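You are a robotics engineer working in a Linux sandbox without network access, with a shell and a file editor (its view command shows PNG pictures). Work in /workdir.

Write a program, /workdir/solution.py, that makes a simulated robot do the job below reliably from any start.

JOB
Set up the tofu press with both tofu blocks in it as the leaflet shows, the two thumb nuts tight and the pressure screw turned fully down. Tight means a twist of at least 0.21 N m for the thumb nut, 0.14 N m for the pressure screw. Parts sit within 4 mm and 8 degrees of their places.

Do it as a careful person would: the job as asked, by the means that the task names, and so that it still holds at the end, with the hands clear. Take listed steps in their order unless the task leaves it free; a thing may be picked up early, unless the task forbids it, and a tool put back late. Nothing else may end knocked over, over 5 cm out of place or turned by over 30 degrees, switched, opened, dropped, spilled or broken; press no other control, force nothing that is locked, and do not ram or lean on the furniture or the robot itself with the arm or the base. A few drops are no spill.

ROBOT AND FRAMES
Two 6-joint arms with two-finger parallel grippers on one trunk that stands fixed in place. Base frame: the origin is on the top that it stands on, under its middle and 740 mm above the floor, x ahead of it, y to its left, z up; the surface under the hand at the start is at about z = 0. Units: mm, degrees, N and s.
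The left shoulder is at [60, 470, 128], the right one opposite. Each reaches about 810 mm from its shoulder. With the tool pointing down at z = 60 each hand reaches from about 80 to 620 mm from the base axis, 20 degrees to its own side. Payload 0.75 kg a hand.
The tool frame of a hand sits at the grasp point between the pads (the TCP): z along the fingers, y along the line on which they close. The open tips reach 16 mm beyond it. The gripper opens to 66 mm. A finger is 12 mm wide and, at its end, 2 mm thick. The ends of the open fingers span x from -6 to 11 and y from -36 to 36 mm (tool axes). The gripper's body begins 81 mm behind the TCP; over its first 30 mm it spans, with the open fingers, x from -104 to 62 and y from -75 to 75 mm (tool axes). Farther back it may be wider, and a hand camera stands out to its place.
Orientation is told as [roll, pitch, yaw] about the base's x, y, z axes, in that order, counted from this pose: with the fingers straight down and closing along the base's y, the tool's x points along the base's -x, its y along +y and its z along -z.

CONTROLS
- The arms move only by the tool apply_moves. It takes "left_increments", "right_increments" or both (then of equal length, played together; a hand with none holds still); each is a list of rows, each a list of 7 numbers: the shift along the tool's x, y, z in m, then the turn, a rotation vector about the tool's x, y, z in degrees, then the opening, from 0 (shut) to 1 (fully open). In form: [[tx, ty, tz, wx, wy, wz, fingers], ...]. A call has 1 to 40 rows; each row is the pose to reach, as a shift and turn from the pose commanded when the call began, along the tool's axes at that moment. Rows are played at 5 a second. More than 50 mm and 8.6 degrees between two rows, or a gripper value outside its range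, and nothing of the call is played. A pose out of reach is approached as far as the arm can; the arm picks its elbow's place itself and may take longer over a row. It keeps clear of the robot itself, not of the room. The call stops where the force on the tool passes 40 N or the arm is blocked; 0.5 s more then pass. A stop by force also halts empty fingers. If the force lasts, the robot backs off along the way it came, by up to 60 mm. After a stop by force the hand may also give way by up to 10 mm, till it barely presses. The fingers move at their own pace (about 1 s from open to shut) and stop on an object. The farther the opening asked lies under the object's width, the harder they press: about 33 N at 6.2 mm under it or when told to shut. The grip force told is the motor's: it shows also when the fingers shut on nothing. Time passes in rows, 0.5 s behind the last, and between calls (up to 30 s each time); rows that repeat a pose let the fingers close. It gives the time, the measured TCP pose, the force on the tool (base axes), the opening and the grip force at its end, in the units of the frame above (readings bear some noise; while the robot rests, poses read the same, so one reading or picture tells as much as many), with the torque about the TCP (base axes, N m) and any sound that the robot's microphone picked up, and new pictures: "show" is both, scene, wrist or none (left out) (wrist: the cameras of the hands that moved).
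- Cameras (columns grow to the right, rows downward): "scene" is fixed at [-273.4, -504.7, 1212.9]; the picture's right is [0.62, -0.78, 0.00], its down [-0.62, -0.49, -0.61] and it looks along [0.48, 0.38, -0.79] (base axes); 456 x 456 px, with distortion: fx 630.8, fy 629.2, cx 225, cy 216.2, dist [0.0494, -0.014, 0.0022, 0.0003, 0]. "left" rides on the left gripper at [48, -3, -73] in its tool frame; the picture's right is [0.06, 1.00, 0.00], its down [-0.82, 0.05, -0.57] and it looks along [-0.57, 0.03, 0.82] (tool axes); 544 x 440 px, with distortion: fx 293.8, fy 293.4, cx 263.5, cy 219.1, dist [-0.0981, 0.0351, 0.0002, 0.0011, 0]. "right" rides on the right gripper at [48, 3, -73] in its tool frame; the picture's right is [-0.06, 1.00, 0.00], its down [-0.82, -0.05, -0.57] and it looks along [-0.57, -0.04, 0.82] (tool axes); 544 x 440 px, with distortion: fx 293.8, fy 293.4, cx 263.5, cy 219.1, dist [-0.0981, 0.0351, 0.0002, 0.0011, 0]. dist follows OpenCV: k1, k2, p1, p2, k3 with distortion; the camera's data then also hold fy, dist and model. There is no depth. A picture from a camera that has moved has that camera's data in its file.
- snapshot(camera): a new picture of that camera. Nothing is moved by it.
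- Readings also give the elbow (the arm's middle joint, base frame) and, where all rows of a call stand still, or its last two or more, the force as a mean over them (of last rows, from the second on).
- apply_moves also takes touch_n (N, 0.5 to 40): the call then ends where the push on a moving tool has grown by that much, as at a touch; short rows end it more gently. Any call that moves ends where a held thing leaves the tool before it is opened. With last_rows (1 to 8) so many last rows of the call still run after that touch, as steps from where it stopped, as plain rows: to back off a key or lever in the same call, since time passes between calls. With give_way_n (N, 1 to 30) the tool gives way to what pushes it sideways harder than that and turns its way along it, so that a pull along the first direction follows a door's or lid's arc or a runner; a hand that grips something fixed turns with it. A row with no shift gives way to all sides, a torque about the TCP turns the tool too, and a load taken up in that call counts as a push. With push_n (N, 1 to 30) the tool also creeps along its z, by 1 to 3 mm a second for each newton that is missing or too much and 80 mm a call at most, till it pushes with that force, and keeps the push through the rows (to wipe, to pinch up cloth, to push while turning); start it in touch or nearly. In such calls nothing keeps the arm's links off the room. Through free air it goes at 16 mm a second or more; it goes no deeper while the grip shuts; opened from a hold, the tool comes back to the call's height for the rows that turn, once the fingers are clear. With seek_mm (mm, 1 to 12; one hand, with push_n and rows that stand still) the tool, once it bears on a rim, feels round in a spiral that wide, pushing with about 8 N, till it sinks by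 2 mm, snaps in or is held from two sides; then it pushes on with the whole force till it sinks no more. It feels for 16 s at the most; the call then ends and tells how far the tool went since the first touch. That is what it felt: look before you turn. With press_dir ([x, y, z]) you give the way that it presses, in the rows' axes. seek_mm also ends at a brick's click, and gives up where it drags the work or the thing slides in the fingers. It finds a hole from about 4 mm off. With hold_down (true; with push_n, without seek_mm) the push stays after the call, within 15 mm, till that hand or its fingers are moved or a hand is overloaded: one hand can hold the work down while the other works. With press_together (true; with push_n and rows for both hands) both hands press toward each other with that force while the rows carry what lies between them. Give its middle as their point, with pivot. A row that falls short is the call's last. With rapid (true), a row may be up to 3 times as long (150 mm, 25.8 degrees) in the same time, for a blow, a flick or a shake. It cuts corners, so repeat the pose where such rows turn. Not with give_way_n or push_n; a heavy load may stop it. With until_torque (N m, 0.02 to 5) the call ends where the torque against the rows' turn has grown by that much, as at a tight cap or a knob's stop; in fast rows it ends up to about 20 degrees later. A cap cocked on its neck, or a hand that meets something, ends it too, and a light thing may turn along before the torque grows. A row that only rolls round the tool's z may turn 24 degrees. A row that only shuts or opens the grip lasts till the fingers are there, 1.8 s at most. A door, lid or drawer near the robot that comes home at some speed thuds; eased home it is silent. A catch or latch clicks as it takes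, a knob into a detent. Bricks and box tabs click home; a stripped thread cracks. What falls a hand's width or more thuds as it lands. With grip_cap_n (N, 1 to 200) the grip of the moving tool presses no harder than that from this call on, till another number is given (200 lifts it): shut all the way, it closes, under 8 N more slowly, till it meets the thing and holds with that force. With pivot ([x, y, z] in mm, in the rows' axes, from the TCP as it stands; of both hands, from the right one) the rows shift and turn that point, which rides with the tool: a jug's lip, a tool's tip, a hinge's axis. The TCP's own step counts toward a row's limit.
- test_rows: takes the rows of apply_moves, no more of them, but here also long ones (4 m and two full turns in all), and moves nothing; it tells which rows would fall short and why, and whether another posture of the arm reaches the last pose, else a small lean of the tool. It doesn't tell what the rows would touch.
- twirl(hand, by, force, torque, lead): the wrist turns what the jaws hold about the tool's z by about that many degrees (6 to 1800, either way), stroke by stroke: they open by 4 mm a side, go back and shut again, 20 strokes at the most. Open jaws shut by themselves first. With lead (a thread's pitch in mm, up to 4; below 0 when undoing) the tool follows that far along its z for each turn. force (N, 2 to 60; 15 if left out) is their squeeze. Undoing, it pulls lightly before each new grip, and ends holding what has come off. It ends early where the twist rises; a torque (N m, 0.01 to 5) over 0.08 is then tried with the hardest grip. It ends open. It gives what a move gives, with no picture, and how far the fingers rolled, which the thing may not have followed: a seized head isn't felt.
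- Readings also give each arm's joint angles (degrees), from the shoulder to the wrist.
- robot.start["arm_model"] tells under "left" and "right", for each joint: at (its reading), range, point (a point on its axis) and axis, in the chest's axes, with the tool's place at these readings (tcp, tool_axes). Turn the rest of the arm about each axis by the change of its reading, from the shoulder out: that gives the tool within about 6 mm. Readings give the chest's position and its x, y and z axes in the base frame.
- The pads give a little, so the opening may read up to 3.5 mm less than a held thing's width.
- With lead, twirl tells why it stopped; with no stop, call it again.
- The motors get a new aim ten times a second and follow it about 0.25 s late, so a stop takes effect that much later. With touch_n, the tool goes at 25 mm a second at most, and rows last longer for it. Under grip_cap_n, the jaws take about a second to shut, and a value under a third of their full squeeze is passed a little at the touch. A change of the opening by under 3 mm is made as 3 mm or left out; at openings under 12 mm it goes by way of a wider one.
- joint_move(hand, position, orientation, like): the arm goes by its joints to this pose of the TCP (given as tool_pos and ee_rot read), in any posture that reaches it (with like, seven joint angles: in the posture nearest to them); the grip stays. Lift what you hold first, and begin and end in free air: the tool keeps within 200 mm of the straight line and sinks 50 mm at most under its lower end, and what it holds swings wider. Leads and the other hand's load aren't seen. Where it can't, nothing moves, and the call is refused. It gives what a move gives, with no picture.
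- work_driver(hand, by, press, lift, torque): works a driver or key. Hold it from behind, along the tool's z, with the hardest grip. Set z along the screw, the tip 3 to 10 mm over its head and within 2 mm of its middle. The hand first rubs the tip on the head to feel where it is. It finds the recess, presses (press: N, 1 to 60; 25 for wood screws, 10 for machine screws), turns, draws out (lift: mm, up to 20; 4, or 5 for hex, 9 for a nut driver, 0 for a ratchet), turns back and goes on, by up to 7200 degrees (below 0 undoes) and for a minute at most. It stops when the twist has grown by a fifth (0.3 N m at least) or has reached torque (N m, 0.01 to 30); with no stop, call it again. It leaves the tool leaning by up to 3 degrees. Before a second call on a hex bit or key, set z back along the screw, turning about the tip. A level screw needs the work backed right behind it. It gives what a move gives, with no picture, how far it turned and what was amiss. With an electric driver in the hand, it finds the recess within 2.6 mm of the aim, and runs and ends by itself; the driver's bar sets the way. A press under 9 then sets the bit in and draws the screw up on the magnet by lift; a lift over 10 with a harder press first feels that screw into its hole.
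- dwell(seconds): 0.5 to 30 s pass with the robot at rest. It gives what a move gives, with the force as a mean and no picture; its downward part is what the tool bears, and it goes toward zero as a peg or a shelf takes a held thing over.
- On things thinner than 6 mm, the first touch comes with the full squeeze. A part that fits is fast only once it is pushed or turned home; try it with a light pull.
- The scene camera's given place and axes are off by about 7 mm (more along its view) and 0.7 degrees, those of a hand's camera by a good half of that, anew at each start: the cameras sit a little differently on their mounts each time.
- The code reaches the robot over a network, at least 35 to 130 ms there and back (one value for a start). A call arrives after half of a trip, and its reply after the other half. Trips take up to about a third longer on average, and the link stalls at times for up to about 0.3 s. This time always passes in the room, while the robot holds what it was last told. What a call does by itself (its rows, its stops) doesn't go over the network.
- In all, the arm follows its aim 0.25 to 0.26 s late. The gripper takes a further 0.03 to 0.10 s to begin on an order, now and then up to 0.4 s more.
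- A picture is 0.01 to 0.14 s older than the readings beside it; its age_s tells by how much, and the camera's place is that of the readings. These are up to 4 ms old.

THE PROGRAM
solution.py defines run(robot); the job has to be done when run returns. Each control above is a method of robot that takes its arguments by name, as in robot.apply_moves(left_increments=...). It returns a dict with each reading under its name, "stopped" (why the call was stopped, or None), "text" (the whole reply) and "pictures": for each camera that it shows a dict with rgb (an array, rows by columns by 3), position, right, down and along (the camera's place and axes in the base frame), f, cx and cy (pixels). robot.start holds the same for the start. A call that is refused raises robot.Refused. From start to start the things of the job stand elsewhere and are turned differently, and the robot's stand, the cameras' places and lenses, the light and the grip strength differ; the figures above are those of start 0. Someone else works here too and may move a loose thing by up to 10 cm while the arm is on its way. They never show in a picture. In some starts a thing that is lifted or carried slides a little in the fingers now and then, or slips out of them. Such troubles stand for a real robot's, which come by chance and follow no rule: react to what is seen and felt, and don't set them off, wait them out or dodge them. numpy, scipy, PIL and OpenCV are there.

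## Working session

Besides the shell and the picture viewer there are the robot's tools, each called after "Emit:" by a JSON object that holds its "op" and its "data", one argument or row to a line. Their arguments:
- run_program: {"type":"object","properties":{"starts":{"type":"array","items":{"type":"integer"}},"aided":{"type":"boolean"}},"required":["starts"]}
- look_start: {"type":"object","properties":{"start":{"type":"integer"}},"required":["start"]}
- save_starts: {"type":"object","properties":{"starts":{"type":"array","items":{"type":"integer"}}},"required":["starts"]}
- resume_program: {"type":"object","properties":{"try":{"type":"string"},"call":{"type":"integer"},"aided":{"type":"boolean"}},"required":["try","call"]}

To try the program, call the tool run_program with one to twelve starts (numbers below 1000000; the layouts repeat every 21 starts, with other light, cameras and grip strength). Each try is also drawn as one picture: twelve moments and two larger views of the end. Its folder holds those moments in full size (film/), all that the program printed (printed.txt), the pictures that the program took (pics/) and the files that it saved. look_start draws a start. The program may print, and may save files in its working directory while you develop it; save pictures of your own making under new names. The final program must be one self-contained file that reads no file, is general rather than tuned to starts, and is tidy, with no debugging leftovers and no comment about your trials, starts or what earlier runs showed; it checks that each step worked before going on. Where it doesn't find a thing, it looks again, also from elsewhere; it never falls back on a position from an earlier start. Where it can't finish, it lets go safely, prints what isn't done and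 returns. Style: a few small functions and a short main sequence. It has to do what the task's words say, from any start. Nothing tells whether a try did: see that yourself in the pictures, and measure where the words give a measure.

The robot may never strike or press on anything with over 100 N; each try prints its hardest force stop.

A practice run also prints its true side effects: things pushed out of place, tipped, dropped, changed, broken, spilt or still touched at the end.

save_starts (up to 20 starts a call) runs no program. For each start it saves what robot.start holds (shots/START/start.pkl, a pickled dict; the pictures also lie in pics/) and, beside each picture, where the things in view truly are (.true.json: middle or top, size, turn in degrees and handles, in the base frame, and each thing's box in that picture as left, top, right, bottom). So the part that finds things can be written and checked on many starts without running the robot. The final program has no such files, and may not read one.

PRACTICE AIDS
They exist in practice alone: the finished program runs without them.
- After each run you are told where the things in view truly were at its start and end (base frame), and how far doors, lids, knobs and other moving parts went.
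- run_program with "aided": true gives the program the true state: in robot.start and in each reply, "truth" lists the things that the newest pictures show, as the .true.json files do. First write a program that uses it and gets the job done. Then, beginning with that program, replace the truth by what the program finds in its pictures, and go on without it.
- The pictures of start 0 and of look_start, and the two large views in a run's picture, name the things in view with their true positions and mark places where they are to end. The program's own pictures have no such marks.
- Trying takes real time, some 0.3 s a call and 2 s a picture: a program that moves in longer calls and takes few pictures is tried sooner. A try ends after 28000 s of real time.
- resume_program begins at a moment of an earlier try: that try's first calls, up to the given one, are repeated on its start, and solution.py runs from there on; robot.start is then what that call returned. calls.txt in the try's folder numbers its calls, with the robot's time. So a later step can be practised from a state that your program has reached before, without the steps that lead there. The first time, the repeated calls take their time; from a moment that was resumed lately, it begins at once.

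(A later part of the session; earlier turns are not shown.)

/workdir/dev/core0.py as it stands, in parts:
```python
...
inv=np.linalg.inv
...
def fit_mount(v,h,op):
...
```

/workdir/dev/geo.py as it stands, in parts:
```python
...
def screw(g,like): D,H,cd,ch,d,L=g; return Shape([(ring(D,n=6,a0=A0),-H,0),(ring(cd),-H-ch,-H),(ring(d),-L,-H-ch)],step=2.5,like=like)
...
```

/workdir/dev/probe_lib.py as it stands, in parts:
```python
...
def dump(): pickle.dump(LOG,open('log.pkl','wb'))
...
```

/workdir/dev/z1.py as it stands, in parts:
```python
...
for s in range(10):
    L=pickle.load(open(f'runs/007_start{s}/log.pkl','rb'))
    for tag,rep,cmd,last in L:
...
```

View /workdir/dev/m1.png

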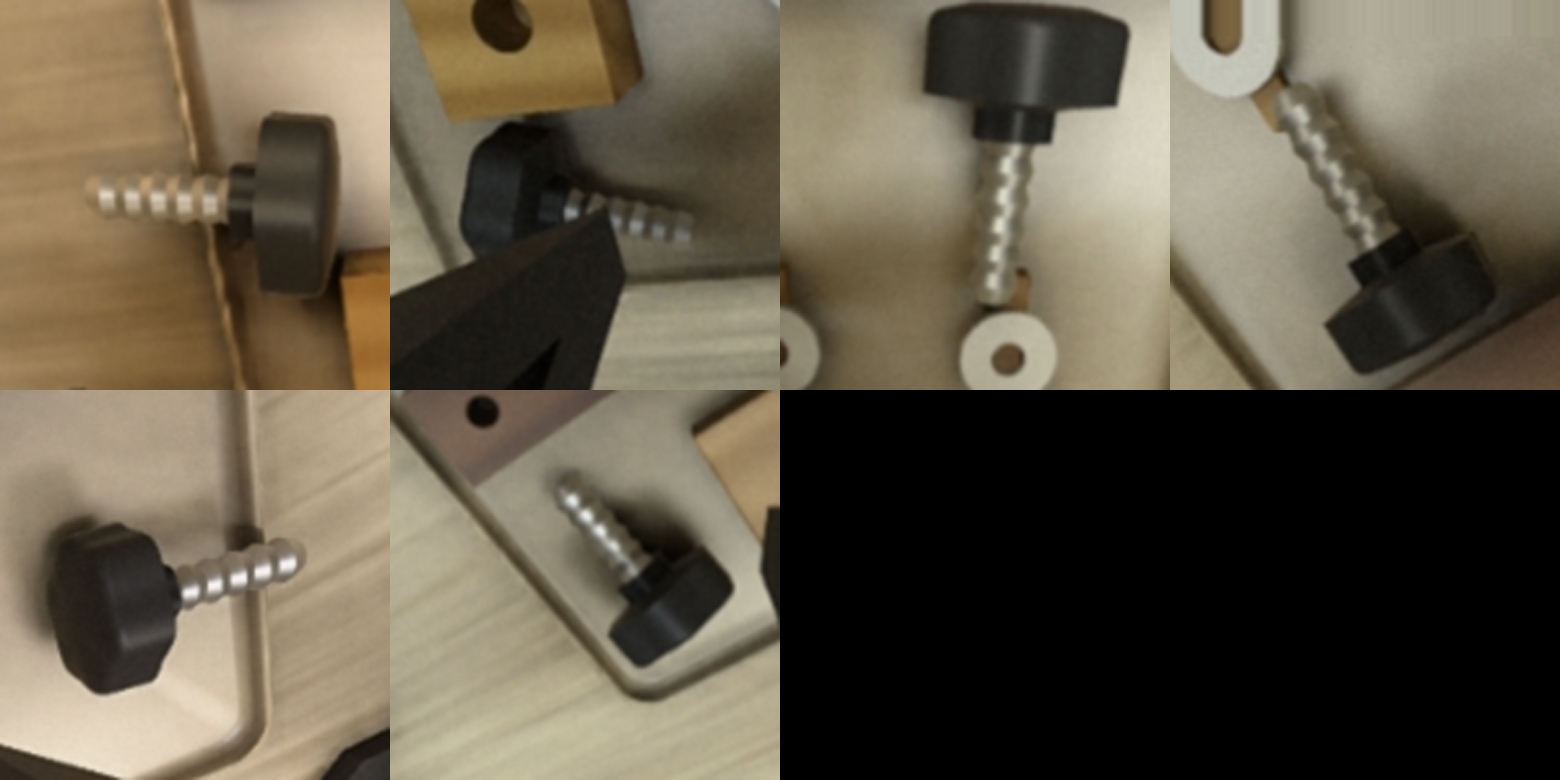

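```bash
mkdir -p /workdir/src; cd /workdir; cat > src/a_geometry.py <<'E'
"""Sets up the tofu press: pan, mold, tofu, plate, bar, washers, nuts, screw.

The wrist cameras match the edges of known shapes; one Kalman filter holds the
poses of the parts together with the errors of the arms. Units: mm, degrees, N.
"""
from functools import lru_cache
from itertools import product

import cv2
import numpy as np
from numpy.linalg import inv, norm
from scipy.spatial.transform import Rotation

RANDOM = np.random.default_rng(1)


# ---------------------------------------------------------------- geometry

def twist(x=0., y=0., z=0., rx=0., ry=0., rz=0.):
    """The pose with this shift and this rotation vector."""
    pose = np.eye(4)
    pose[:3, :3] = cv2.Rodrigues(np.radians([rx, ry, rz], dtype=float))[0]
    pose[:3, 3] = x, y, z
    return pose


def twists(vectors):
    poses = np.tile(np.eye(4), (len(vectors), 1, 1))
    poses[:, :3, :3] = Rotation.from_rotvec(vectors[:, 3:], degrees=True).as_matrix()
    poses[:, :3, 3] = vectors[:, :3]
    return poses


def between(a, b):
    """Shift and rotation vector that lead from pose a to pose b, in a's axes."""
    step = inv(a) @ b
    return np.r_[step[:3, 3], Rotation.from_matrix(step[:3, :3]).as_rotvec(degrees=True)]


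def apply(pose, points):
    return points @ pose[..., :3, :3].swapaxes(-1, -2) + (
        pose[:3, 3] if pose.ndim == 2 else pose[:, None, :3, 3])


def unit(vectors):
    return vectors / np.maximum(norm(vectors, axis=-1, keepdims=True), 1e-9)


def heading(vector):
    return np.degrees(np.arctan2(vector[1], vector[0]))


def tilt(pose):
    return np.degrees(np.arccos(min(pose[2, 2], 1.)))


def rect(length, width, x=0., y=0.):
    return np.array([[-1, -1], [1, -1], [1, 1], [-1, 1]]) * [length / 2, width / 2] + [x, y]


def ring(diameter, x=0., corners=20):
    angles = np.arange(corners) * 2 * np.pi / corners
    return np.c_[np.cos(angles), np.sin(angles)] * diameter / 2 + [x, 0]


def walls(length, width, thick, low, high):
    ends = [rect(thick, width, x=s * (length - thick) / 2) for s in (1, -1)]
    sides = [rect(length - 2 * thick, thick, y=s * (width - thick) / 2) for s in (1, -1)]
    return [(outline, low, high) for outline in ends + sides]


class Shape:
    """A body of upright prisms (outline, bottom, top) with rims of holes (outline, height)."""

    def __init__(self, prisms, rims=(), colour=None, rests=(np.eye(4),)):
        up, edges, self.solids = np.array([0, 0, 1.]), [], []
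        for outline, low, high in prisms:
            ahead = np.roll(outline, -1, 0)
            sides = unit(np.cross(np.c_[ahead - outline, np.zeros(len(outline))], up))
            self.solids.append(np.r_[np.c_[sides, (sides[:, :2] * outline).sum(1)],
                                     [[0, 0, 1, high], [0, 0, -1, -low]]])
            for a, b, side, last in zip(outline, ahead, sides, np.roll(sides, 1, 0)):
                edges += [([*a, high], [*b, high], side, up), ([*a, low], [*b, low], side, -up),
                          ([*a, low], [*a, high], side, last)]
        plain = len(edges)
        for outline, height in rims:
            edges += [([*a, height], [*b, height], up, up)
                      for a, b in zip(outline, np.roll(outline, -1, 0))]
        starts, ends, first, second = map(np.array, zip(*edges))
        counts = np.ceil(norm(ends - starts, axis=1) / 4).astype(int)
        edge = np.repeat(np.arange(len(edges)), counts)
        along = np.concatenate([(np.arange(n) + .5) / n for n in counts])
        points = starts[edge] + (ends - starts)[edge] * along[:, None]
        touched = sum((points @ s[:, :3].T - s[:, 3]).max(1) < .05 for s in self.solids)
        keep = (touched < 2) | (edge >= plain)
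        self.points, edge = points[keep], edge[keep]
        self.tangents, self.faces = unit(ends - starts)[edge], (first[edge], second[edge])
        self.creased = ((first * second).sum(1)[edge] < .6) | (edge >= plain)
        self.radius = norm(self.points[:, :2], axis=1).max()
        outline, _, high = prisms[0]
        spots = np.r_[outline, (outline + np.roll(outline, 1, 0)) / 2][::len(outline) // 4]
        self.spots = np.c_[np.r_[.55 * spots, .8 * spots], np.full(2 * len(spots), high)]
        self.colour, self.rests = colour, rests

    def hides(self, eye, points):
        hidden = np.zeros(len(points), bool)
        for solid in self.solids:
            slope = (points - eye) @ solid[:, :3].T
            cut = (solid[:, 3] - .15 - solid[:, :3] @ eye) / np.where(slope == 0, 1e-9, slope)
            hidden |= (np.where(slope < 0, cut, 0).max(1, initial=0)
                       < np.where(slope >= 0, cut, 1).min(1, initial=1))
        return hidden

    def seen_from(self, pose):
        """Indices of the edge points that a camera sees of the body at this pose in it."""
        eye = inv(pose)[:3, 3]
        a, b = (((eye - self.points) * face).sum(1) > 0 for face in self.faces)
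        index = np.flatnonzero((a != b) | (a & b & self.creased))
        return index[~self.hides(eye, self.points[index])]


# ---------------------------------------------------------------- the parts

POST, SHOULDER, STUD_TOP, BED = 92., 110., 141., 18.
PAN_FLOOR, MOLD_FLOOR = 2., 6.
LOOSE = (twist(z=3.5),)

# A colour is the mean and spread of log brightness, log red/green and log blue/green,
# each counted from the table's.
BASE = Shape(
    [(rect(230, 130), 0, BED)]
    + [part for s in (1, -1) for part in (
        (ring(15, s * POST), BED, SHOULDER), (ring(8, s * POST, 14), SHOULDER, STUD_TOP - 1),
        (rect(69, 5, y=s * 45.5), BED, BED + 9), (rect(5, 43, x=s * 67.5), BED, BED + 9))],
    colour=[[-.8, -.08, .2], [.35, .06, .1]])
PAN = Shape([(rect(123, 79), 0, PAN_FLOOR)] + walls(127, 83, 2, 0, 20),
            colour=[[-.1, -.08, .2], [.4, .06, .1]], rests=LOOSE)
MOLD = Shape(
    [(rect(105, 61), 0, MOLD_FLOOR)] + walls(114, 70, 4.5, 0, 22) + walls(114, 70, 4.5, 22, 62)[:2]
    + [(rect(length, 4.5, x, s * 32.75), 22, 62)
       for s in (1, -1) for x, length in ((0, 28), (45.25, 14.5), (-45.25, 14.5))],
    colour=[[-.7, -.5, -.2], [.4, .15, .15]], rests=LOOSE)
TOFU = Shape([(rect(49, 55), 0, 40)], colour=[[.05, -.03, .05], [.25, .05, .08]], rests=LOOSE)
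PLATE = Shape([(rect(102, 58), 0, 9), (ring(25.5), 9, 30)],
              colour=[[-.1, .12, -.15], [.25, .06, .1]], rests=LOOSE)
BAR = Shape([(rect(216, 32), 0, 16)],
            [(ring(9.4, POST), 16), (ring(9.4, -POST), 16), (ring(20.3), 16), (ring(13.2), 16)],
            colour=[[-.6, .3, -.05], [.35, .15, .12]], rests=LOOSE)
WASHER = Shape([(ring(24), 0, 4)], [(ring(8.8), 4)],
               colour=[[.15, -.05, .15], [.25, .05, .1]], rests=(twist(z=13),))
NUT = Shape([(ring(30), 0, 16)], [(ring(8.7), 16)],
            colour=[[-.1, .12, -.6], [.35, .1, .4]], rests=LOOSE)
SCREW = Shape([(ring(39), -7.5, 7.5), (ring(16), -14.5, -7.5), (ring(9.5), -49, -14.5)],
              colour=[[-1.4, -.08, .2], [.45, .1, .15]], rests=(twist(z=22, ry=82),))
HOLDER = Shape([(rect(48, 48), 0, 26)], [(ring(14), 26)],
               colour=[[-.3, .25, -.5], [.3, .1, .2]], rests=(twist(z=4),))

E
cat > src/b_vision.py <<'E'

# ---------------------------------------------------------------- pictures

FINGER = np.array([[13.8, 16, -15.4], [7.4, 1.9, 16.6], [7.4, 0, 16.6],
                   [-2.4, -.1, 16.6], [-17.8, 4.2, -25.4]])


class View:
    """One picture of a wrist camera; poses are counted in the camera's axes."""

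    def __init__(self, picture):
        self.image = (picture['rgb'].astype(np.float32) / 255) ** 2.2
        self.logs = np.log(cv2.GaussianBlur(picture['rgb'].astype(np.float32), (0, 0), .8) + 12)
        self.focal = np.array([picture['f'], picture.get('fy', picture['f'])])
        self.centre = np.array([picture['cx'], picture['cy']])
        self.lens = picture['dist']
        self.free = np.pad(np.ones(np.subtract(self.image.shape[:2], 8), np.uint8), 4)
        self.table = np.median(self.logs[:150].reshape(-1, 3), 0)
        self.edge_maps = lru_cache(None)(self.edge_maps)

    def pixels(self, points):
        depth = np.maximum(points[..., 2], 1e-3)
        x, y = points[..., 0] / depth, points[..., 1] / depth
        r = np.minimum(x * x + y * y, 4)
        k1, k2, p1, p2, k3 = self.lens
        scale = 1 + r * (k1 + r * (k2 + r * k3)) + 2 * (p1 * y + p2 * x)
        return np.stack([x * scale + p2 * r, y * scale + p1 * r], -1) * self.focal + self.centre

    def cells(self, points):
        pixels = np.clip(self.pixels(points) + .5, 0, np.subtract(self.free.shape[::-1], 1))
        return pixels[..., 1].astype(int), pixels[..., 0].astype(int)

    def mask_fingers(self, mount, opening):
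        corners = np.r_[[FINGER[0] + [0, 45, 0]], FINGER, [1.6 * FINGER[4] - .6 * FINGER[3]]]
        outline = np.concatenate([np.linspace(a, b, 6) for a, b in zip(corners, corners[1:])])
        for side in (1, -1):
            pixels = self.pixels(apply(inv(mount), (outline + [0, opening / 2, 0]) * [1, side, 1]))
            pixels = np.r_[pixels, [[pixels[-1, 0], 2000], [pixels[0, 0], 2000]]].astype(np.int32)
            cv2.fillPoly(self.free, [pixels], 0)
            cv2.polylines(self.free, [pixels], True, 0, 7)

    def edge_maps(self, reach):
        """For eight directions, how surely such an edge runs within reach of each pixel."""
        if reach:
            disc = cv2.getStructuringElement(cv2.MORPH_ELLIPSE, (2 * reach + 1,) * 2)
            return np.array([cv2.dilate(one, disc) for one in self.edge_maps(0)])
        mean = self.logs.mean(2, keepdims=True)
        vivid = mean + 2.5 * (self.logs - mean)
        gx, gy = (cv2.Sobel(vivid, -1, *order, scale=1 / 8) for order in ((1, 0), (0, 1)))
        doubled = ((gy + 1j * gx) ** 2).mean(2).conj()
        size = abs(doubled)
        sure = size / (size + .025 ** 2) * self.free
        return np.array([sure * np.maximum(np.cos(np.angle(doubled) - k * np.pi / 4), 0) ** 2
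                         for k in range(8)], np.float32)

    def likeness(self, shape, poses):
        """How well the picture has the shape's colour at each of these poses, 0 to 1."""
        cells = self.cells(apply(poses, shape.spots))
        red, green, blue = np.moveaxis(self.logs[cells] - self.table, -1, 0)
        off = (np.stack([green, red - green, blue - green], -1) - shape.colour[0]) / shape.colour[1]
        free = self.free[cells]
        return (free / (1 + (off ** 2).sum(-1) / 6)).sum(1) / (.8 * free.sum(1) + .2 * free.shape[1])

    def rate(self, shape, poses, reach, samples=150):
        """How well edges and colour fit the shape at each of these poses, 0 to 1."""
        index = shape.seen_from(poses[len(poses) // 2])
        index = index[np.linspace(0, len(index) - 1, min(samples, len(index))).astype(int)]
        points = apply(poses, shape.points[index])
        ahead = shape.tangents[index] @ poses[:, :3, :3].swapaxes(1, 2)
        way = ahead[..., :2] * points[..., 2:] - points[..., :2] * ahead[..., 2:]
        bins = np.rint(np.arctan2(way[..., 1], way[..., 0]) * 8 / np.pi).astype(int) % 8
        cells = self.cells(points)
        free = self.free[cells]
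        edges = (self.edge_maps(reach)[(bins, *cells)] * free).sum(1)
        return .7 * edges / (.8 * free.sum(1) + .2 * len(index)) + .3 * self.likeness(shape, poses)

    def polish(self, shape, pose, spread):
        """The best rating and pose near this pose; spread is a covariance of the search."""
        root = np.linalg.cholesky(spread + 1e-6 * np.eye(6)).T
        blur = np.sqrt(np.trace(spread[:3, :3])) * self.focal[0] / norm(pose[:3, 3]) / 3
        for scale in (1, .5, .25, .15, .08):
            steps = RANDOM.normal(size=(301, 6)) @ root * scale
            steps[150] = 0
            poses = pose @ twists(steps)
            ratings = self.rate(shape, poses, int(min(blur * scale, 6)))
            pose = poses[ratings.argmax()]
        return self.rate(shape, pose[None], 1)[0], pose

    def edge_offsets(self, pixels, normals, reach):
        """Distance along each normal to the nearest clear edge, and that edge's contrast."""
        steps = np.arange(-reach - 1, reach + 1.01, .5)
        line = pixels[:, None] + steps[:, None] * normals[:, None]
        profile = sum(cv2.remap(self.image, np.float32(line + k * normals[:, None, ::-1] * [1, -1]),
                                None, cv2.INTER_CUBIC, borderMode=cv2.BORDER_REPLICATE)
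                      for k in (-1, 0, 1))
        slope = norm(profile[:, 2:] - profile[:, :-2], axis=2)
        before, peak, after, steps = slope[:, :-2], slope[:, 1:-1], slope[:, 2:], steps[2:-2]
        contrast = peak / (norm(profile[:, 2:-2], axis=2) + .1) * ((peak >= before) & (peak > after))
        best = (np.sqrt(contrast) * np.exp(-(steps / reach) ** 2)).argmax(1)
        before, peak, after, contrast = (a[np.arange(len(best)), best]
                                         for a in (before, peak, after, contrast))
        fine = (before - after) / np.minimum(before - 2 * peak + after, -1e-9)
        return steps[best] + np.clip(fine, -1, 1) / 4, contrast

    def fit(self, points, tangents, pose, expected, spread, reaches=(4, 3, 2, 2)):
        """Draws edge points onto the picture's edges, starting at pose.

        Gives the pose, the edges' information matrix and gradient there, and the share that fits.
        """
        stiffness = inv(spread)
        for reach in reaches:
            pixels = self.pixels(apply(pose, points))
            normals = unit(self.pixels(apply(pose, points + .1 * tangents)) - pixels)[:, ::-1] * [1, -1]
            offsets, contrast = self.edge_offsets(pixels, normals, reach)
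            moved = self.pixels(apply(pose @ twists(.01 * np.eye(6)), points))
            slopes = ((moved - pixels) * normals).sum(-1).T / .01
            clear = np.minimum(contrast / .08, 1) ** 2
            step, pull = np.zeros(6), stiffness @ between(pose, expected)
            for width in np.linspace(reach / 2, reach / 5, 5):
                weights = clear / (1 + ((offsets - slopes @ step) / width) ** 2)
                weighted = slopes.T * weights / .35 ** 2 / (1 + weights.sum() / 25)
                step = np.linalg.solve(weighted @ slopes + stiffness, weighted @ offsets + pull)
            pose, offsets = pose @ twist(*step), offsets - slopes @ step
        return pose, weighted @ slopes, weighted @ offsets, np.mean(clear * (abs(offsets) < 1))

    def find_mount(self, given, opening):
        """The camera's true place on the hand, from the outline of the open fingers."""
        pieces = [(np.linspace(.92 * FINGER[a] + .08 * FINGER[b], FINGER[b], 10), FINGER[b] - FINGER[a])
                  for a, b in ((1, 0), (3, 4))]
        pieces.append((np.linspace(FINGER[2], FINGER[3], 7)[1:-1], FINGER[3] - FINGER[2]))
        points = np.concatenate([line for line, _ in pieces]) + [0, opening / 2, 0]
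        tangents = unit(np.concatenate([0 * line + way for line, way in pieces]))
        points, tangents = (np.r_[a, a * [1, -1, 1]] for a in (points, tangents))
        shifts = np.array(list(product(np.arange(-10., 11), repeat=3)))
        placed = apply(inv(given), points) + (shifts @ given[:3, :3])[:, None]
        outward = np.cross(placed[0], tangents @ given[:3, :3])
        outward *= np.repeat([1, -1, -1, -1, 1, 1], [10, 10, 5] * 2)[:, None]
        inner, outer = (self.logs.mean(2)[self.cells(placed + s * .8 * unit(outward))] for s in (-1, 1))
        best = shifts[abs(np.clip(outer - inner, -.5, .5).sum(1)).argmax()]
        spread = np.diag(np.repeat([5., .2], 3) ** 2)
        return inv(self.fit(points, tangents, inv(given) @ twist(*best), inv(given), spread, (6, 3, 2))[0])


# ---------------------------------------------------------------- what is known

class Belief:
    """A Kalman filter over the small errors of the arms and of the parts' poses."""

    def __init__(self):
        self.mean, self.spread, self.parts = np.zeros(0), np.zeros((0, 0)), []

    def add(self, sigmas):
        index = len(self.mean) + np.arange(len(sigmas))
        self.mean, self.spread = np.pad(self.mean, (0, len(index))), np.pad(self.spread, (0, len(index)))
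        self.forget(index, sigmas)
        return index

    def forget(self, index, sigmas, keep=0.):
        self.mean[index] *= keep
        self.spread[index] *= keep
        self.spread[:, index] *= keep
        self.spread[index, index] += (1 - keep ** 2) * np.square(sigmas)

    def slopes(self, function, mean, index):
        """A pose as a function of the errors, and its Jacobian."""
        pose, jacobian = function(mean), np.zeros((6, len(mean)))
        for k in index:
            jacobian[:, k] = between(pose, function(mean + .01 * (np.arange(len(mean)) == k))) / .01
        return pose, jacobian

    def update(self, function, index, measured, information, gradient):
        mean = self.mean
        for _ in range(3):
            pose, jacobian = self.slopes(function, mean, index)
            gain = self.spread @ jacobian.T @ inv(np.eye(6) + information @ jacobian @ self.spread @ jacobian.T)
            off = between(measured, pose) + jacobian @ (self.mean - mean)
            mean = self.mean + gain @ (gradient - information @ off)
        spread = self.spread - gain @ information @ jacobian @ self.spread
        self.mean, self.spread = mean, (spread + spread.T) / 2


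class Part:
    """A thing of the job, lying somewhere or held by an arm."""

    def __init__(self, belief, name, shape):
        self.belief, self.name, self.shape = belief, name, shape
        self.index, self.anchor, self.holder = belief.add(np.ones(6)), None, None
        belief.parts.append(self)

    def put(self, anchor, sigmas, holder=None):
        self.anchor, self.holder, self.sigmas = anchor, holder, np.array(sigmas, float)
        self.belief.forget(self.index, sigmas)

    def local(self, mean=None):
        """The pose in the holder's tool frame, or in the base frame if it lies."""
        return self.anchor @ twist(*(self.belief.mean if mean is None else mean)[self.index])

    def pose(self, mean=None):
        return self.holder.tcp(mean) @ self.local(mean) if self.holder else self.local(mean)


def resting(shape):
    """Sigmas of a part that lies loose."""
    return (3, 3, 4, 6, 8, 6) if shape is SCREW else (4, 4, .2 if shape is BASE else 1.5, .3, .3, 5)


def observe(arm, view, part):
    """Corrects the belief by the part's edges; false if the part isn't about where it was."""
    belief, shape, index = arm.belief, part.shape, np.r_[arm.index, part.index]

    def relative(mean):
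        return inv(arm.camera(mean)) @ part.pose(mean)

    def predict():
        pose, jacobian = belief.slopes(relative, belief.mean, index)
        return pose, jacobian @ belief.spread @ jacobian.T + 1e-4 * np.eye(6)

    expected, spread = predict()
    rating, pose = view.polish(shape, expected, 2 * spread)
    wider, shifted = view.polish(shape, expected, 2 * spread + np.diag(part.sigmas ** 2) * 3)
    if wider > rating + .06:
        rating, pose = wider, shifted
        belief.spread[part.index, part.index] += 4 * part.sigmas ** 2
        expected, spread = predict()
    seen = shape.seen_from(pose)
    points = apply(pose, shape.points[seen])
    shown = view.free[view.cells(points)] > 0
    for other in belief.parts:
        if other.anchor is not None and other is not part:
            into = inv(other.pose()) @ part.pose() @ inv(pose)
            shown &= ~other.shape.hides(into[:3, 3], apply(into, points))
    if shown.sum() < 10:
        return False
    seen = seen[shown]
    pose, information, gradient, share = view.fit(shape.points[seen], shape.tangents[seen],
                                                  pose, expected, spread)
    part.quality = (rating, wider, view.likeness(shape, pose[None])[0], share, len(seen))
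    if share < .4:
        return False
    belief.update(relative, index, pose, information, gradient)
    return True


def search(arm, view, shape, middle, size, allowed):
    """The best rating and pose of a resting shape within size of middle, where allowed."""
    into = inv(arm.camera())
    step = max(2.5, shape.radius / 9)
    grid = np.array(list(product(np.arange(-size, size, step), repeat=2))) + middle[:2]
    grid = grid[allowed(grid)]
    turns = {WASHER: [0], NUT: [0], SCREW: range(0, 360, 12)}.get(shape, range(0, 180, 6))
    reach = int(step * view.focal[0] / norm(apply(into, np.r_[middle[:2], 0])) * .6 + .5)
    seeds = []
    for rest, turn in product(shape.rests, turns):
        poses = np.tile(twist(rz=turn) @ rest, (len(grid), 1, 1))
        poses[:, :2, 3] += grid
        poses = into @ poses
        poses = poses[view.likeness(shape, poses) > .3]
        if len(poses):
            ratings = view.rate(shape, poses, min(reach, 8), 50)
            seeds += [(ratings[k], poses[k]) for k in np.argsort(-ratings)[:200 // len(turns)]]
    picks = []
    for _, pose in sorted(seeds, key=lambda seed: -seed[0]):
        if all(norm(between(pose, other)) > 4 * step for other in picks) and len(picks) < 8:
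            picks.append(pose)
    spread = np.diag(np.square(resting(shape))) * (step / 5) ** 2
    rating, pose = max((view.polish(shape, pose, spread) for pose in picks),
                       key=lambda found: found[0], default=(0, np.eye(4)))
    return rating, inv(into) @ pose

E
cat > src/c_arm.py <<'E'

# ---------------------------------------------------------------- the arms

DOWN = twist(ry=180)
LINKS = np.array([[0, 0, 0], [0, 0, 0], [59.55, 0, 300], [0, 0, 200], [0, 0, 100], [0, 0, 104.7]])
AXES = np.eye(3)[[2, 1, 1, 2, 1, 2]]
WRIST, FULL, TIP = 199.75, 66., 16.6
MASSES = ((1, [10, 0, 200], .8), (2, [0, 0, 130], .32), (3, [0, 0, 60], .41),
          (4, [0, 0, 40], .12), (5, [-22, 0, 10], .65))
STRAY = np.array([.8, .8, 1., .15, .15, .15])


def pose_of(position, axes):
    pose = np.eye(4)
    pose[:3, :3], pose[:3, 3] = Rotation.from_matrix(axes).as_matrix(), position
    return pose


class Arm:
    """One arm: its kinematics with the errors learnt so far, its motion and its camera."""

    def __init__(self, robot, side, belief):
        self.robot, self.side, self.belief = robot, side, belief
        self.shoulder = np.array([60., 470. if side == 'left' else -470., 128.])
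        self.bias = belief.add([.5, .6, .7, 1.5, 1.5, 3, 1, 1, 2])
        self.stray = belief.add(STRAY)
        self.seat = belief.add([.3, .15, .3, .25, .25, .25])
        self.index = np.r_[self.bias, self.stray, self.seat]
        self.read(robot.start)
        picture = robot.start['pictures'][side]
        self.given = inv(self.chain(self.joints)[-1]) @ self.place_of(picture)
        self.mount = View(picture).find_mount(self.given, self.opening)
        self.looked = self.tcp()

    @staticmethod
    def place_of(picture):
        return pose_of(picture['position'], np.c_[picture['right'], picture['down'], picture['along']])

    def chain(self, joints):
        frames = [twist(*self.shoulder)]
        for link, axis, angle in zip(LINKS, AXES, joints):
            frames.append(frames[-1] @ twist(*link, *axis * angle))
        return frames[1:] + [frames[-1] @ twist(z=WRIST - LINKS[5, 2])]

    def solve(self, pose):
        """Joint angles of a pose of the tool."""
        wrist = pose[:3, 3] - WRIST * pose[:3, 2] - self.shoulder
        span, upper, lower = norm(wrist), norm(LINKS[2]), 300.
        slope = np.arccos(wrist[2] / span)
        lift, drop = (np.arccos(np.clip((a * a + span * span - b * b) / (2 * a * span), -1, 1))
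                      for a, b in ((upper, lower), (lower, upper)))
        waist, shoulder = np.arctan2(wrist[1], wrist[0]), slope - lift - np.arcsin(LINKS[2, 0] / upper)
        forearm = Rotation.from_euler('ZY', [waist, slope + drop])
        rolls = (forearm.inv() * Rotation.from_matrix(pose[:3, :3])).as_euler('ZYZ')
        return np.degrees([waist, shoulder, slope + drop - shoulder, *rolls])

    def tcp(self, mean=None):
        """Where the tool truly is."""
        mean = self.belief.mean if mean is None else mean
        pose = self.chain(self.joints + mean[self.bias[:6]])[-1]
        pose[:3, :3] = twist(*mean[self.stray])[:3, :3] @ pose[:3, :3]
        pose[:3, 3] += mean[self.bias[6:]] + mean[self.stray[:3]]
        return pose

    def camera(self, mean=None):
        mean = self.belief.mean if mean is None else mean
        return self.tcp(mean) @ twist(z=TIP) @ twist(*mean[self.seat]) @ twist(z=-TIP) @ self.mount

    def read(self, reply):
        axes = Rotation.from_euler('xyz', reply[self.side + '_ee_rot'], degrees=True).as_matrix()
        self.joints = self.solve(pose_of(reply[self.side + '_tool_pos'], axes @ DOWN[:3, :3]))
        self.opening = reply[self.side + '_opening']

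    def look(self):
        picture = self.robot.snapshot(camera=self.side)['pictures'][self.side]
        self.joints = self.solve(self.place_of(picture) @ inv(self.given))
        way = norm(between(self.looked, self.tcp()))
        self.belief.forget(self.stray, STRAY, .98 * np.exp(-way / 500))
        self.looked = self.tcp()
        view = View(picture)
        view.mask_fingers(self.mount, self.opening)
        return view

E
cat > dev/off.py <<'E'
import sys,time,pickle,glob
import numpy as np, cv2
np.set_printoptions(precision=2,suppress=True,linewidth=220)
for f in ('a_geometry','b_vision','c_arm'): exec(compile(open(f'/workdir/src/{f}.py').read(),f,'exec'))
exec(open('/workdir/dev/viz.py').read())
KIND={'tofu press base':BASE,'drip pan':PAN,'tofu mold':MOLD,'tofu block':TOFU,'pressing plate':PLATE,'cross bar':BAR,'nylon washer':WASHER,'thumb nut':NUT,'pressure screw':SCREW}
class Fake:
    def __init__(s,start): s.start=start
    def snapshot(s,camera): return s.rep
def truth_pose(t):
    if t['name']=='pressure screw':
        return twist(*t['centre'],0,0,t['yaw'])@twist(ry=t.get('tilt',0))@twist(z=21)
    return twist(*t['centre'][:2],t['foot_top_z'][0],0,0,t['yaw'])
E
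cat > dev/viz.py <<'E'
def draw(arm,view,parts,z=2,extra=()):
    im=cv2.resize(np.clip(view.image**(1/2.2)*255,0,255).astype(np.uint8)[:,:,::-1],None,fx=z,fy=z,interpolation=cv2.INTER_CUBIC)
    into=inv(arm.camera())
    for sh,T,col in [(p.shape,p.pose(),(255,0,255)) for p in parts if p.anchor is not None]+[(s,T,(0,200,0)) for s,T in extra]:
        M=into@T; P=apply(M,sh.points[sh.seen_from(M)]); ok=view.free[view.cells(P)]>0
        for o in parts:
            if o.anchor is not None and o.shape is not sh:
                N=inv(into@o.pose()); ok&=~o.shape.hides(N[:3,3],apply(N,P))
        for p in view.pixels(P[ok]): cv2.circle(im,tuple(np.round(((p+.5)*z-.5)*16).astype(int)),int(7*z),col,-1,cv2.LINE_AA,4)
    return im
def tile(ims,cols,out):
    H=max(i.shape[0] for i in ims); W=max(i.shape[1] for i in ims)
    ims=[cv2.copyMakeBorder(i,0,H-i.shape[0],0,W-i.shape[1],0) for i in ims]
    while len(ims)%cols: ims.append(ims[0]*0)
    cv2.imwrite(out,np.vstack([np.hstack(ims[i:i+cols]) for i in range(0,len(ims),cols)]))
E
cat > dev/t1.py <<'E'
exec(open('/workdir/dev/off.py').read())
import core0
for s in range(20):
    st=pickle.load(open(f'shots/{s}/start.pkl','rb')); b=Belief()
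    for h in('left','right'):
        a=Arm(Fake(st),h,b); m,x=core0.fit_mount(core0.View(st['pictures'][h],2.2),h,a.opening)
        print(s,h[0],between(a.given,a.mount),between(m@inv(a.given)@twist(z=TIP),a.mount@inv(a.given)@twist(z=TIP))[:3], end=' ')
    print()
E
PYTHONPATH=dev python3 dev/t1.py
```

```text
Traceback (most recent call last):
  File "/workdir/dev/t1.py", line 1, in <module>
    exec(open('/workdir/dev/off.py').read())
    ~~~~^^^^^^^^^^^^^^^^^^^^^^^^^^^^^^^^^^^^
  File "<string>", line 2, in <module>
ModuleNotFoundError: No module named 'cv2'
```

```bash
cd /workdir; python3 dev/t1.py
```

```text
0 l [-0.23  4.01 -1.5   0.08  0.06  0.  ] [-0.01  0.   -0.04] 0 r [ 2.   -1.47  3.95 -0.03  0.06 -0.08] [0.01 0.01 0.01] 
1 l [ 3.91  1.1  -2.05 -0.03 -0.01  0.14] [ 0.01 -0.02 -0.01] 1 r [ 0.73 -0.97  5.48 -0.02 -0.08  0.13] [ 0.03 -0.    0.02] 
2 l [-1.26 -2.08 -5.65 -0.1   0.14 -0.07] [ 0.06  0.05 -0.03] 2 r [-2.82  0.15 -8.65 -0.08 -0.08  0.11] [ 0.04 -0.06  0.  ] 
3 l [ 4.4   1.36 -9.23  0.09  0.11 -0.37] [-0.05  0.05  0.04] 3 r [-1.46  3.06  2.58 -0.13 -0.25 -0.04] [ 0.05 -0.    0.02] 
4 l [-1.68 -5.13 -8.66 -0.03  0.1   0.15] [ 0.02  0.03 -0.03] 4 r [ 0.38 -3.92  3.05  0.02  0.07  0.14] [ 0.03 -0.    0.01] 
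5 l [-0.33  2.97  6.19  0.06  0.01 -0.07] [-0.08 -0.06  0.18] 5 r [-0.13  1.45 -1.04 -0.06 -0.05 -0.3 ] [ 0.02 -0.   -0.  ] 
6 l [ 0.7   1.   -0.53 -0.02  0.16  0.12] [-0.    0.02 -0.03] 6 r [-3.3   2.41 -3.51 -0.08 -0.24  0.18] [ 0.02 -0.04  0.05] 
7 l [-0.8   2.6   3.22  0.07  0.25  0.23] [-0.03  0.02 -0.11] 7 r [-0.02 -1.74  7.14  0.06 -0.01  0.19] [-0.02 -0.01  0.  ] 
8 l [-1.88 -2.15 -5.14 -0.    0.17  0.11] [-0.    0.03 -0.01] 8 r [-1.04 -1.06 -0.42 -0.04 -0.06  0.14] [ 0.01 -0.01  0.01] 
9 l [-1.6  -0.65  1.86 -0.09 -0.06  0.44] [ 0.04 -0.01 -0.02] 9 r [ 1.43  0.74 -7.46 -0.11 -0.08  0.07] [ 0.03 -0.04  0.  ] 
10 l [ 0.2  -0.8   7.08  0.1   0.29 -0.04] [-0.08 -0.02 -0.06] 10 r [ 4.02 -0.01  6.04  0.02 -0.12  0.41] [-0.   -0.01  0.  ] 
11 l [ 0.12  0.79 -0.73 -0.21  0.17  0.09] [0.09 0.02 0.01] 11 r [-2.61  2.33  1.18 -0.13 -0.22 -0.07] [ 0.04 -0.02  0.08] 
12 l [ 1.57 -2.42 -0.08  0.05  0.2  -0.14] [-0.02  0.02 -0.  ] 12 r [-2.09  1.19  2.14  0.21 -0.07  0.02] [-0.1 -0.   0. ] 
13 l [ 4.07 -2.17 -1.52 -0.01  0.18  0.02] [-0.05  0.02  0.05] 13 r [-1.53  2.53 -2.82  0.04 -0.12  0.25] [-0.03 -0.02  0.01] 
14 l [-0.26 -0.14 -3.18 -0.05  0.16 -0.13] [ 0.02  0.02 -0.03] 14 r [ 2.96 -0.93 -1.12 -0.1   0.14  0.3 ] [ 0.03 -0.    0.03] 
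15 l [-0.62  3.49  9.77  0.03  0.2  -0.03] [-0.02 -0.02 -0.  ] 15 r [-3.3  -0.33 -5.82 -0.14 -0.04  0.2 ] [ 0.05 -0.02 -0.01] 
16 l [ 1.21  2.83 -3.47 -0.13  0.17  0.13] [0.08 0.04 0.04] 16 r [-1.37  1.76  2.02  0.11 -0.19  0.08] [-0.09 -0.05  0.15] 
17 l [ 1.77  3.09 -3.92 -0.04  0.12  0.5 ] [-0.    0.    0.02] 17 r [ 1.18  5.99 -1.96 -0.02 -0.24  0.18] [ 0.01 -0.01  0.01] 
18 l [ 2.17  1.2  -2.54 -0.04  0.26 -0.23] [0.01 0.03 0.02] 18 r [-2.79 -0.71  1.78  0.   -0.17  0.33] [-0.01 -0.02  0.02] 
19 l [-2.8   1.12 -0.92 -0.08  0.04  0.19] [ 0.05  0.01 -0.01] 19 r [ 2.1   0.63  2.7   0.13 -0.14 -0.23] [-0.05 -0.   -0.02] 
```

```bash
cd /workdir; python3 - <<'E'
import re
s=open('src/b_vision.py').read()
s=s.replace("""        shifts = np.array(list(product(np.arange(-10., 11), repeat=3)))
        placed = apply(inv(given), points) + (shifts @ given[:3, :3])[:, None]
        outward = np.cross(placed[0], tangents @ given[:3, :3])
""","""        shifts = np.array(list(product(range(-10, 11), range(-10, 11), range(-20, 21, 2))))
        placed = apply(inv(given), points) + shifts[:, None]
        outward = np.cross(placed.mean(0), tangents @ given[:3, :3])
""").replace("inv(given) @ twist(*best), inv(given)","twist(*best) @ inv(given), inv(given)")
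open('src/b_vision.py','w').write(s)
E
python3 dev/t1.py | awk '{print}' | cut -c1-150 | sed -n '4p;16p'
cat > dev/t2.py <<'E'
exec(open('/workdir/dev/off.py').read())
stats={};ims=[]
for s in range(10):
    L=pickle.load(open(f'runs/007_start{s}/log.pkl','rb')); b=Belief(); r=Fake(L[0][1]); A={h:Arm(r,h,b) for h in('left','right')}
    parts={}; t0=time.time()
    for tag,rep,cmd,last in L:
        if not tag.startswith('snap'): continue
        h=tag.split()[1]; r.rep=rep; a=A[h]; v=a.look(); out=[]
        for t in rep['truth']:
            if t['name'] not in KIND: continue
            key=(t['name'],*t['centre']); sh=KIND[t['name']]
            if key not in parts:
                parts[key]=Part(b,t['name'],sh); parts[key].put(truth_pose(t),resting(sh)); parts[key].true=truth_pose(t); parts[key].n=0
            p=parts[key]
            C=apply(inv(a.camera())@p.pose(),sh.points)
            if v.free[v.cells(C)].mean()<.5 or norm(C.mean(0))>420: continue
            ok=observe(a,v,p); p.n+=ok
            cells=v.cells(apply(inv(a.camera())@p.pose(),sh.spots)); f=v.free[cells]>0
            if ok and f.sum()>6:
                c=np.median(v.logs[cells][f],0); stats.setdefault(t['name'],[]).append([*(c-v.table),*c,*p.quality,s])
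            if not ok: print('  miss',s,h,t['name'],np.array(p.quality))
        if s==1: ims.append(draw(a,v,list(parts.values()),1.4))
    print(s,'%.0fs'%(time.time()-t0),*[f"{k[0][-5:]}{p.n} {np.round(between(p.true,p.pose())[[0,1,2,5]],1)}" for k,p in parts.items() if 'base' in k[0] or 'screw' in k[0] or 'bar' in k[0] or 'pan' in k[0]])
pickle.dump(stats,open('dev/stats.pkl','wb'))
for k,v in stats.items():
    v=np.array(v); f=lambda c: np.c_[c[:,1],c[:,0]-c[:,1],c[:,2]-c[:,1]]
    print(k,len(v),'rel',f(v).mean(0),f(v).std(0),'abs',f(v[:,3:]).mean(0),f(v[:,3:]).std(0),'q',v[:,6:10].mean(0),v[:,6:10].min(0))
tile([ims[i] for i in(0,4,10,11)],2,'dev/m1.png')
E
python3 dev/t2.py
```

```text
3 l [ 4.4   1.36 -9.23  0.09  0.11 -0.37] [-0.05  0.05  0.05] 3 r [-1.46  3.06  2.58 -0.13 -0.25 -0.04] [ 0.05 -0.    0.02] 
15 l [-0.62  3.49  9.77  0.03  0.2  -0.04] [-0.02 -0.02 -0.  ] 15 r [-3.3  -0.33 -5.82 -0.14 -0.04  0.2 ] [ 0.05 -0.02 -0.01] 
0 3s  base4 [-1.7  0.4  0.2  0.3] p pan3 [ 0.6  2.  -1.  -0.1] s bar3 [ 1.1  1.9 -0.8  0.5] screw2 [6.  7.2 1.7 4.1]
  miss 1 right pressure screw [  0.4    0.4    0.37   0.34 110.  ]
1 4s  base3 [-0.7 -1.1  0.9 -0.7] p pan3 [-0.1 -0.1 -2.   0. ] s bar5 [ 2.7 -1.5 -0.4 -0.2] screw1 [ 1.1 -3.5 -0.8  0.4]
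  miss 2 right pressure screw [  0.44   0.46   0.33   0.38 108.  ]
2 3s  base2 [ 2.4 -0.3  0.2  0.1] p pan4 [-1.1 -0.9 -1.2 -0.3] s bar4 [ 0.7 -1.6 -0.9  0.2] screw1 [  5.1  -6.2 -10.4 -30.3]
3 3s  base3 [ 0.1 -1.   0.2  0.6] p pan4 [ 1.   2.  -2.1  0.8] s bar3 [ 0.2  2.5 -1.2  0.2] screw2 [ -1.4  -0.8 -41.   -9.8]
4 3s  base4 [ 0.4  2.7  0.2 -0.1] p pan2 [-0.6  3.9 -2.  -0.6] s bar4 [-0.1  0.6 -1.1 -0.3] screw2 [ -5.5  -7.9 -14.2 -11.8]
5 3s  base2 [ 3.   0.1  0.2 -0.1] p pan3 [-1.5  1.5 -1.   0.2] s bar4 [ 1.4  3.1 -1.  -0.3] screw5 [  2.4  -1.  -38.4  -2.9]
6 2s  base2 [-1.6 -0.6  0.2  0.5] p pan3 [-0.3 -4.1 -1.6  0.4] s bar3 [ 1.7  0.6 -0.8  1.1] screw1 [-5.4 -8.4 -8.2 -1.4]
  miss 7 right pressure screw [  0.39   0.39   0.38   0.4  115.  ]
7 3s  base2 [ 1.3 -0.   0.2  0.7] p pan4 [-1.3 -2.6 -2.7  0.7] s bar3 [2.  0.8 0.  0.8] screw3 [ 32.3  -5.2 -12.5 -16.1]
8 3s  base2 [ 0.   1.9  0.2 -0.1] p pan4 [-1.   1.4 -0.5 -0.6] s bar3 [-0.5 -0.  -0.3 -0.2] screw3 [11.8  1.8 -1.3 -0.3]
9 3s  base4 [-0.4  2.8  0.2  0.6] p pan4 [-0.2  0.9 -2.1 -0.1] s bar2 [1.2 4.3 0.9 0.4] screw4 [-11.5   1.2 -25.5 -22.2]
tofu press base 28 rel [-0.43 -0.08  0.16] [0.08 0.02 0.03] abs [ 4.84  0.01 -0.03] [0.08 0.04 0.04] q [0.79 0.78 0.73 0.87] [0.68 0.68 0.47 0.8 ]
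drip pan 34 rel [ 0.24 -0.04  0.11] [0.15 0.06 0.05] abs [ 5.44  0.02 -0.04] [0.14 0.02 0.03] q [0.81 0.82 0.7  0.87] [0.7  0.69 0.28 0.6 ]
tofu mold 37 rel [-0.22 -0.24 -0.1 ] [0.17 0.08 0.08] abs [ 4.94 -0.2  -0.23] [0.15 0.04 0.07] q [0.77 0.76 0.55 0.92] [0.68 0.68 0.36 0.68]
tofu block 42 rel [ 0.39 -0.03  0.02] [0.11 0.05 0.06] abs [ 5.52  0.03 -0.1 ] [0.06 0.03 0.04] q [0.79 0.79 0.62 0.9 ] [0.6  0.61 0.38 0.68]
pressing plate 32 rel [ 0.    0.07 -0.11] [0.12 0.02 0.04] abs [ 5.22  0.17 -0.31] [0.14 0.03 0.05] q [0.83 0.82 0.78 0.94] [0.69 0.71 0.5  0.84]
cross bar 34 rel [-0.43  0.12 -0.07] [0.14 0.05 0.12] abs [ 4.76  0.23 -0.28] [0.16 0.06 0.11] q [0.82 0.82 0.64 0.97] [0.73 0.72 0.48 0.9 ]
nylon washer 51 rel [ 0.23 -0.07  0.12] [0.14 0.03 0.05] abs [ 5.4   0.03 -0.07] [0.18 0.02 0.04] q [0.92 0.92 0.85 0.96] [0.84 0.83 0.53 0.88]
thumb nut 39 rel [-0.19  0.13 -0.77] [0.34 0.1  0.31] abs [ 4.98  0.23 -0.97] [0.31 0.09 0.29] q [0.86 0.86 0.73 0.88] [0.68 0.68 0.35 0.65]
pressure screw 23 rel [-0.7  -0.    0.03] [0.53 0.04 0.06] abs [ 4.49  0.09 -0.16] [0.44 0.05 0.06] q [0.51 0.52 0.53 0.56] [0.33 0.37 0.35 0.41]
```

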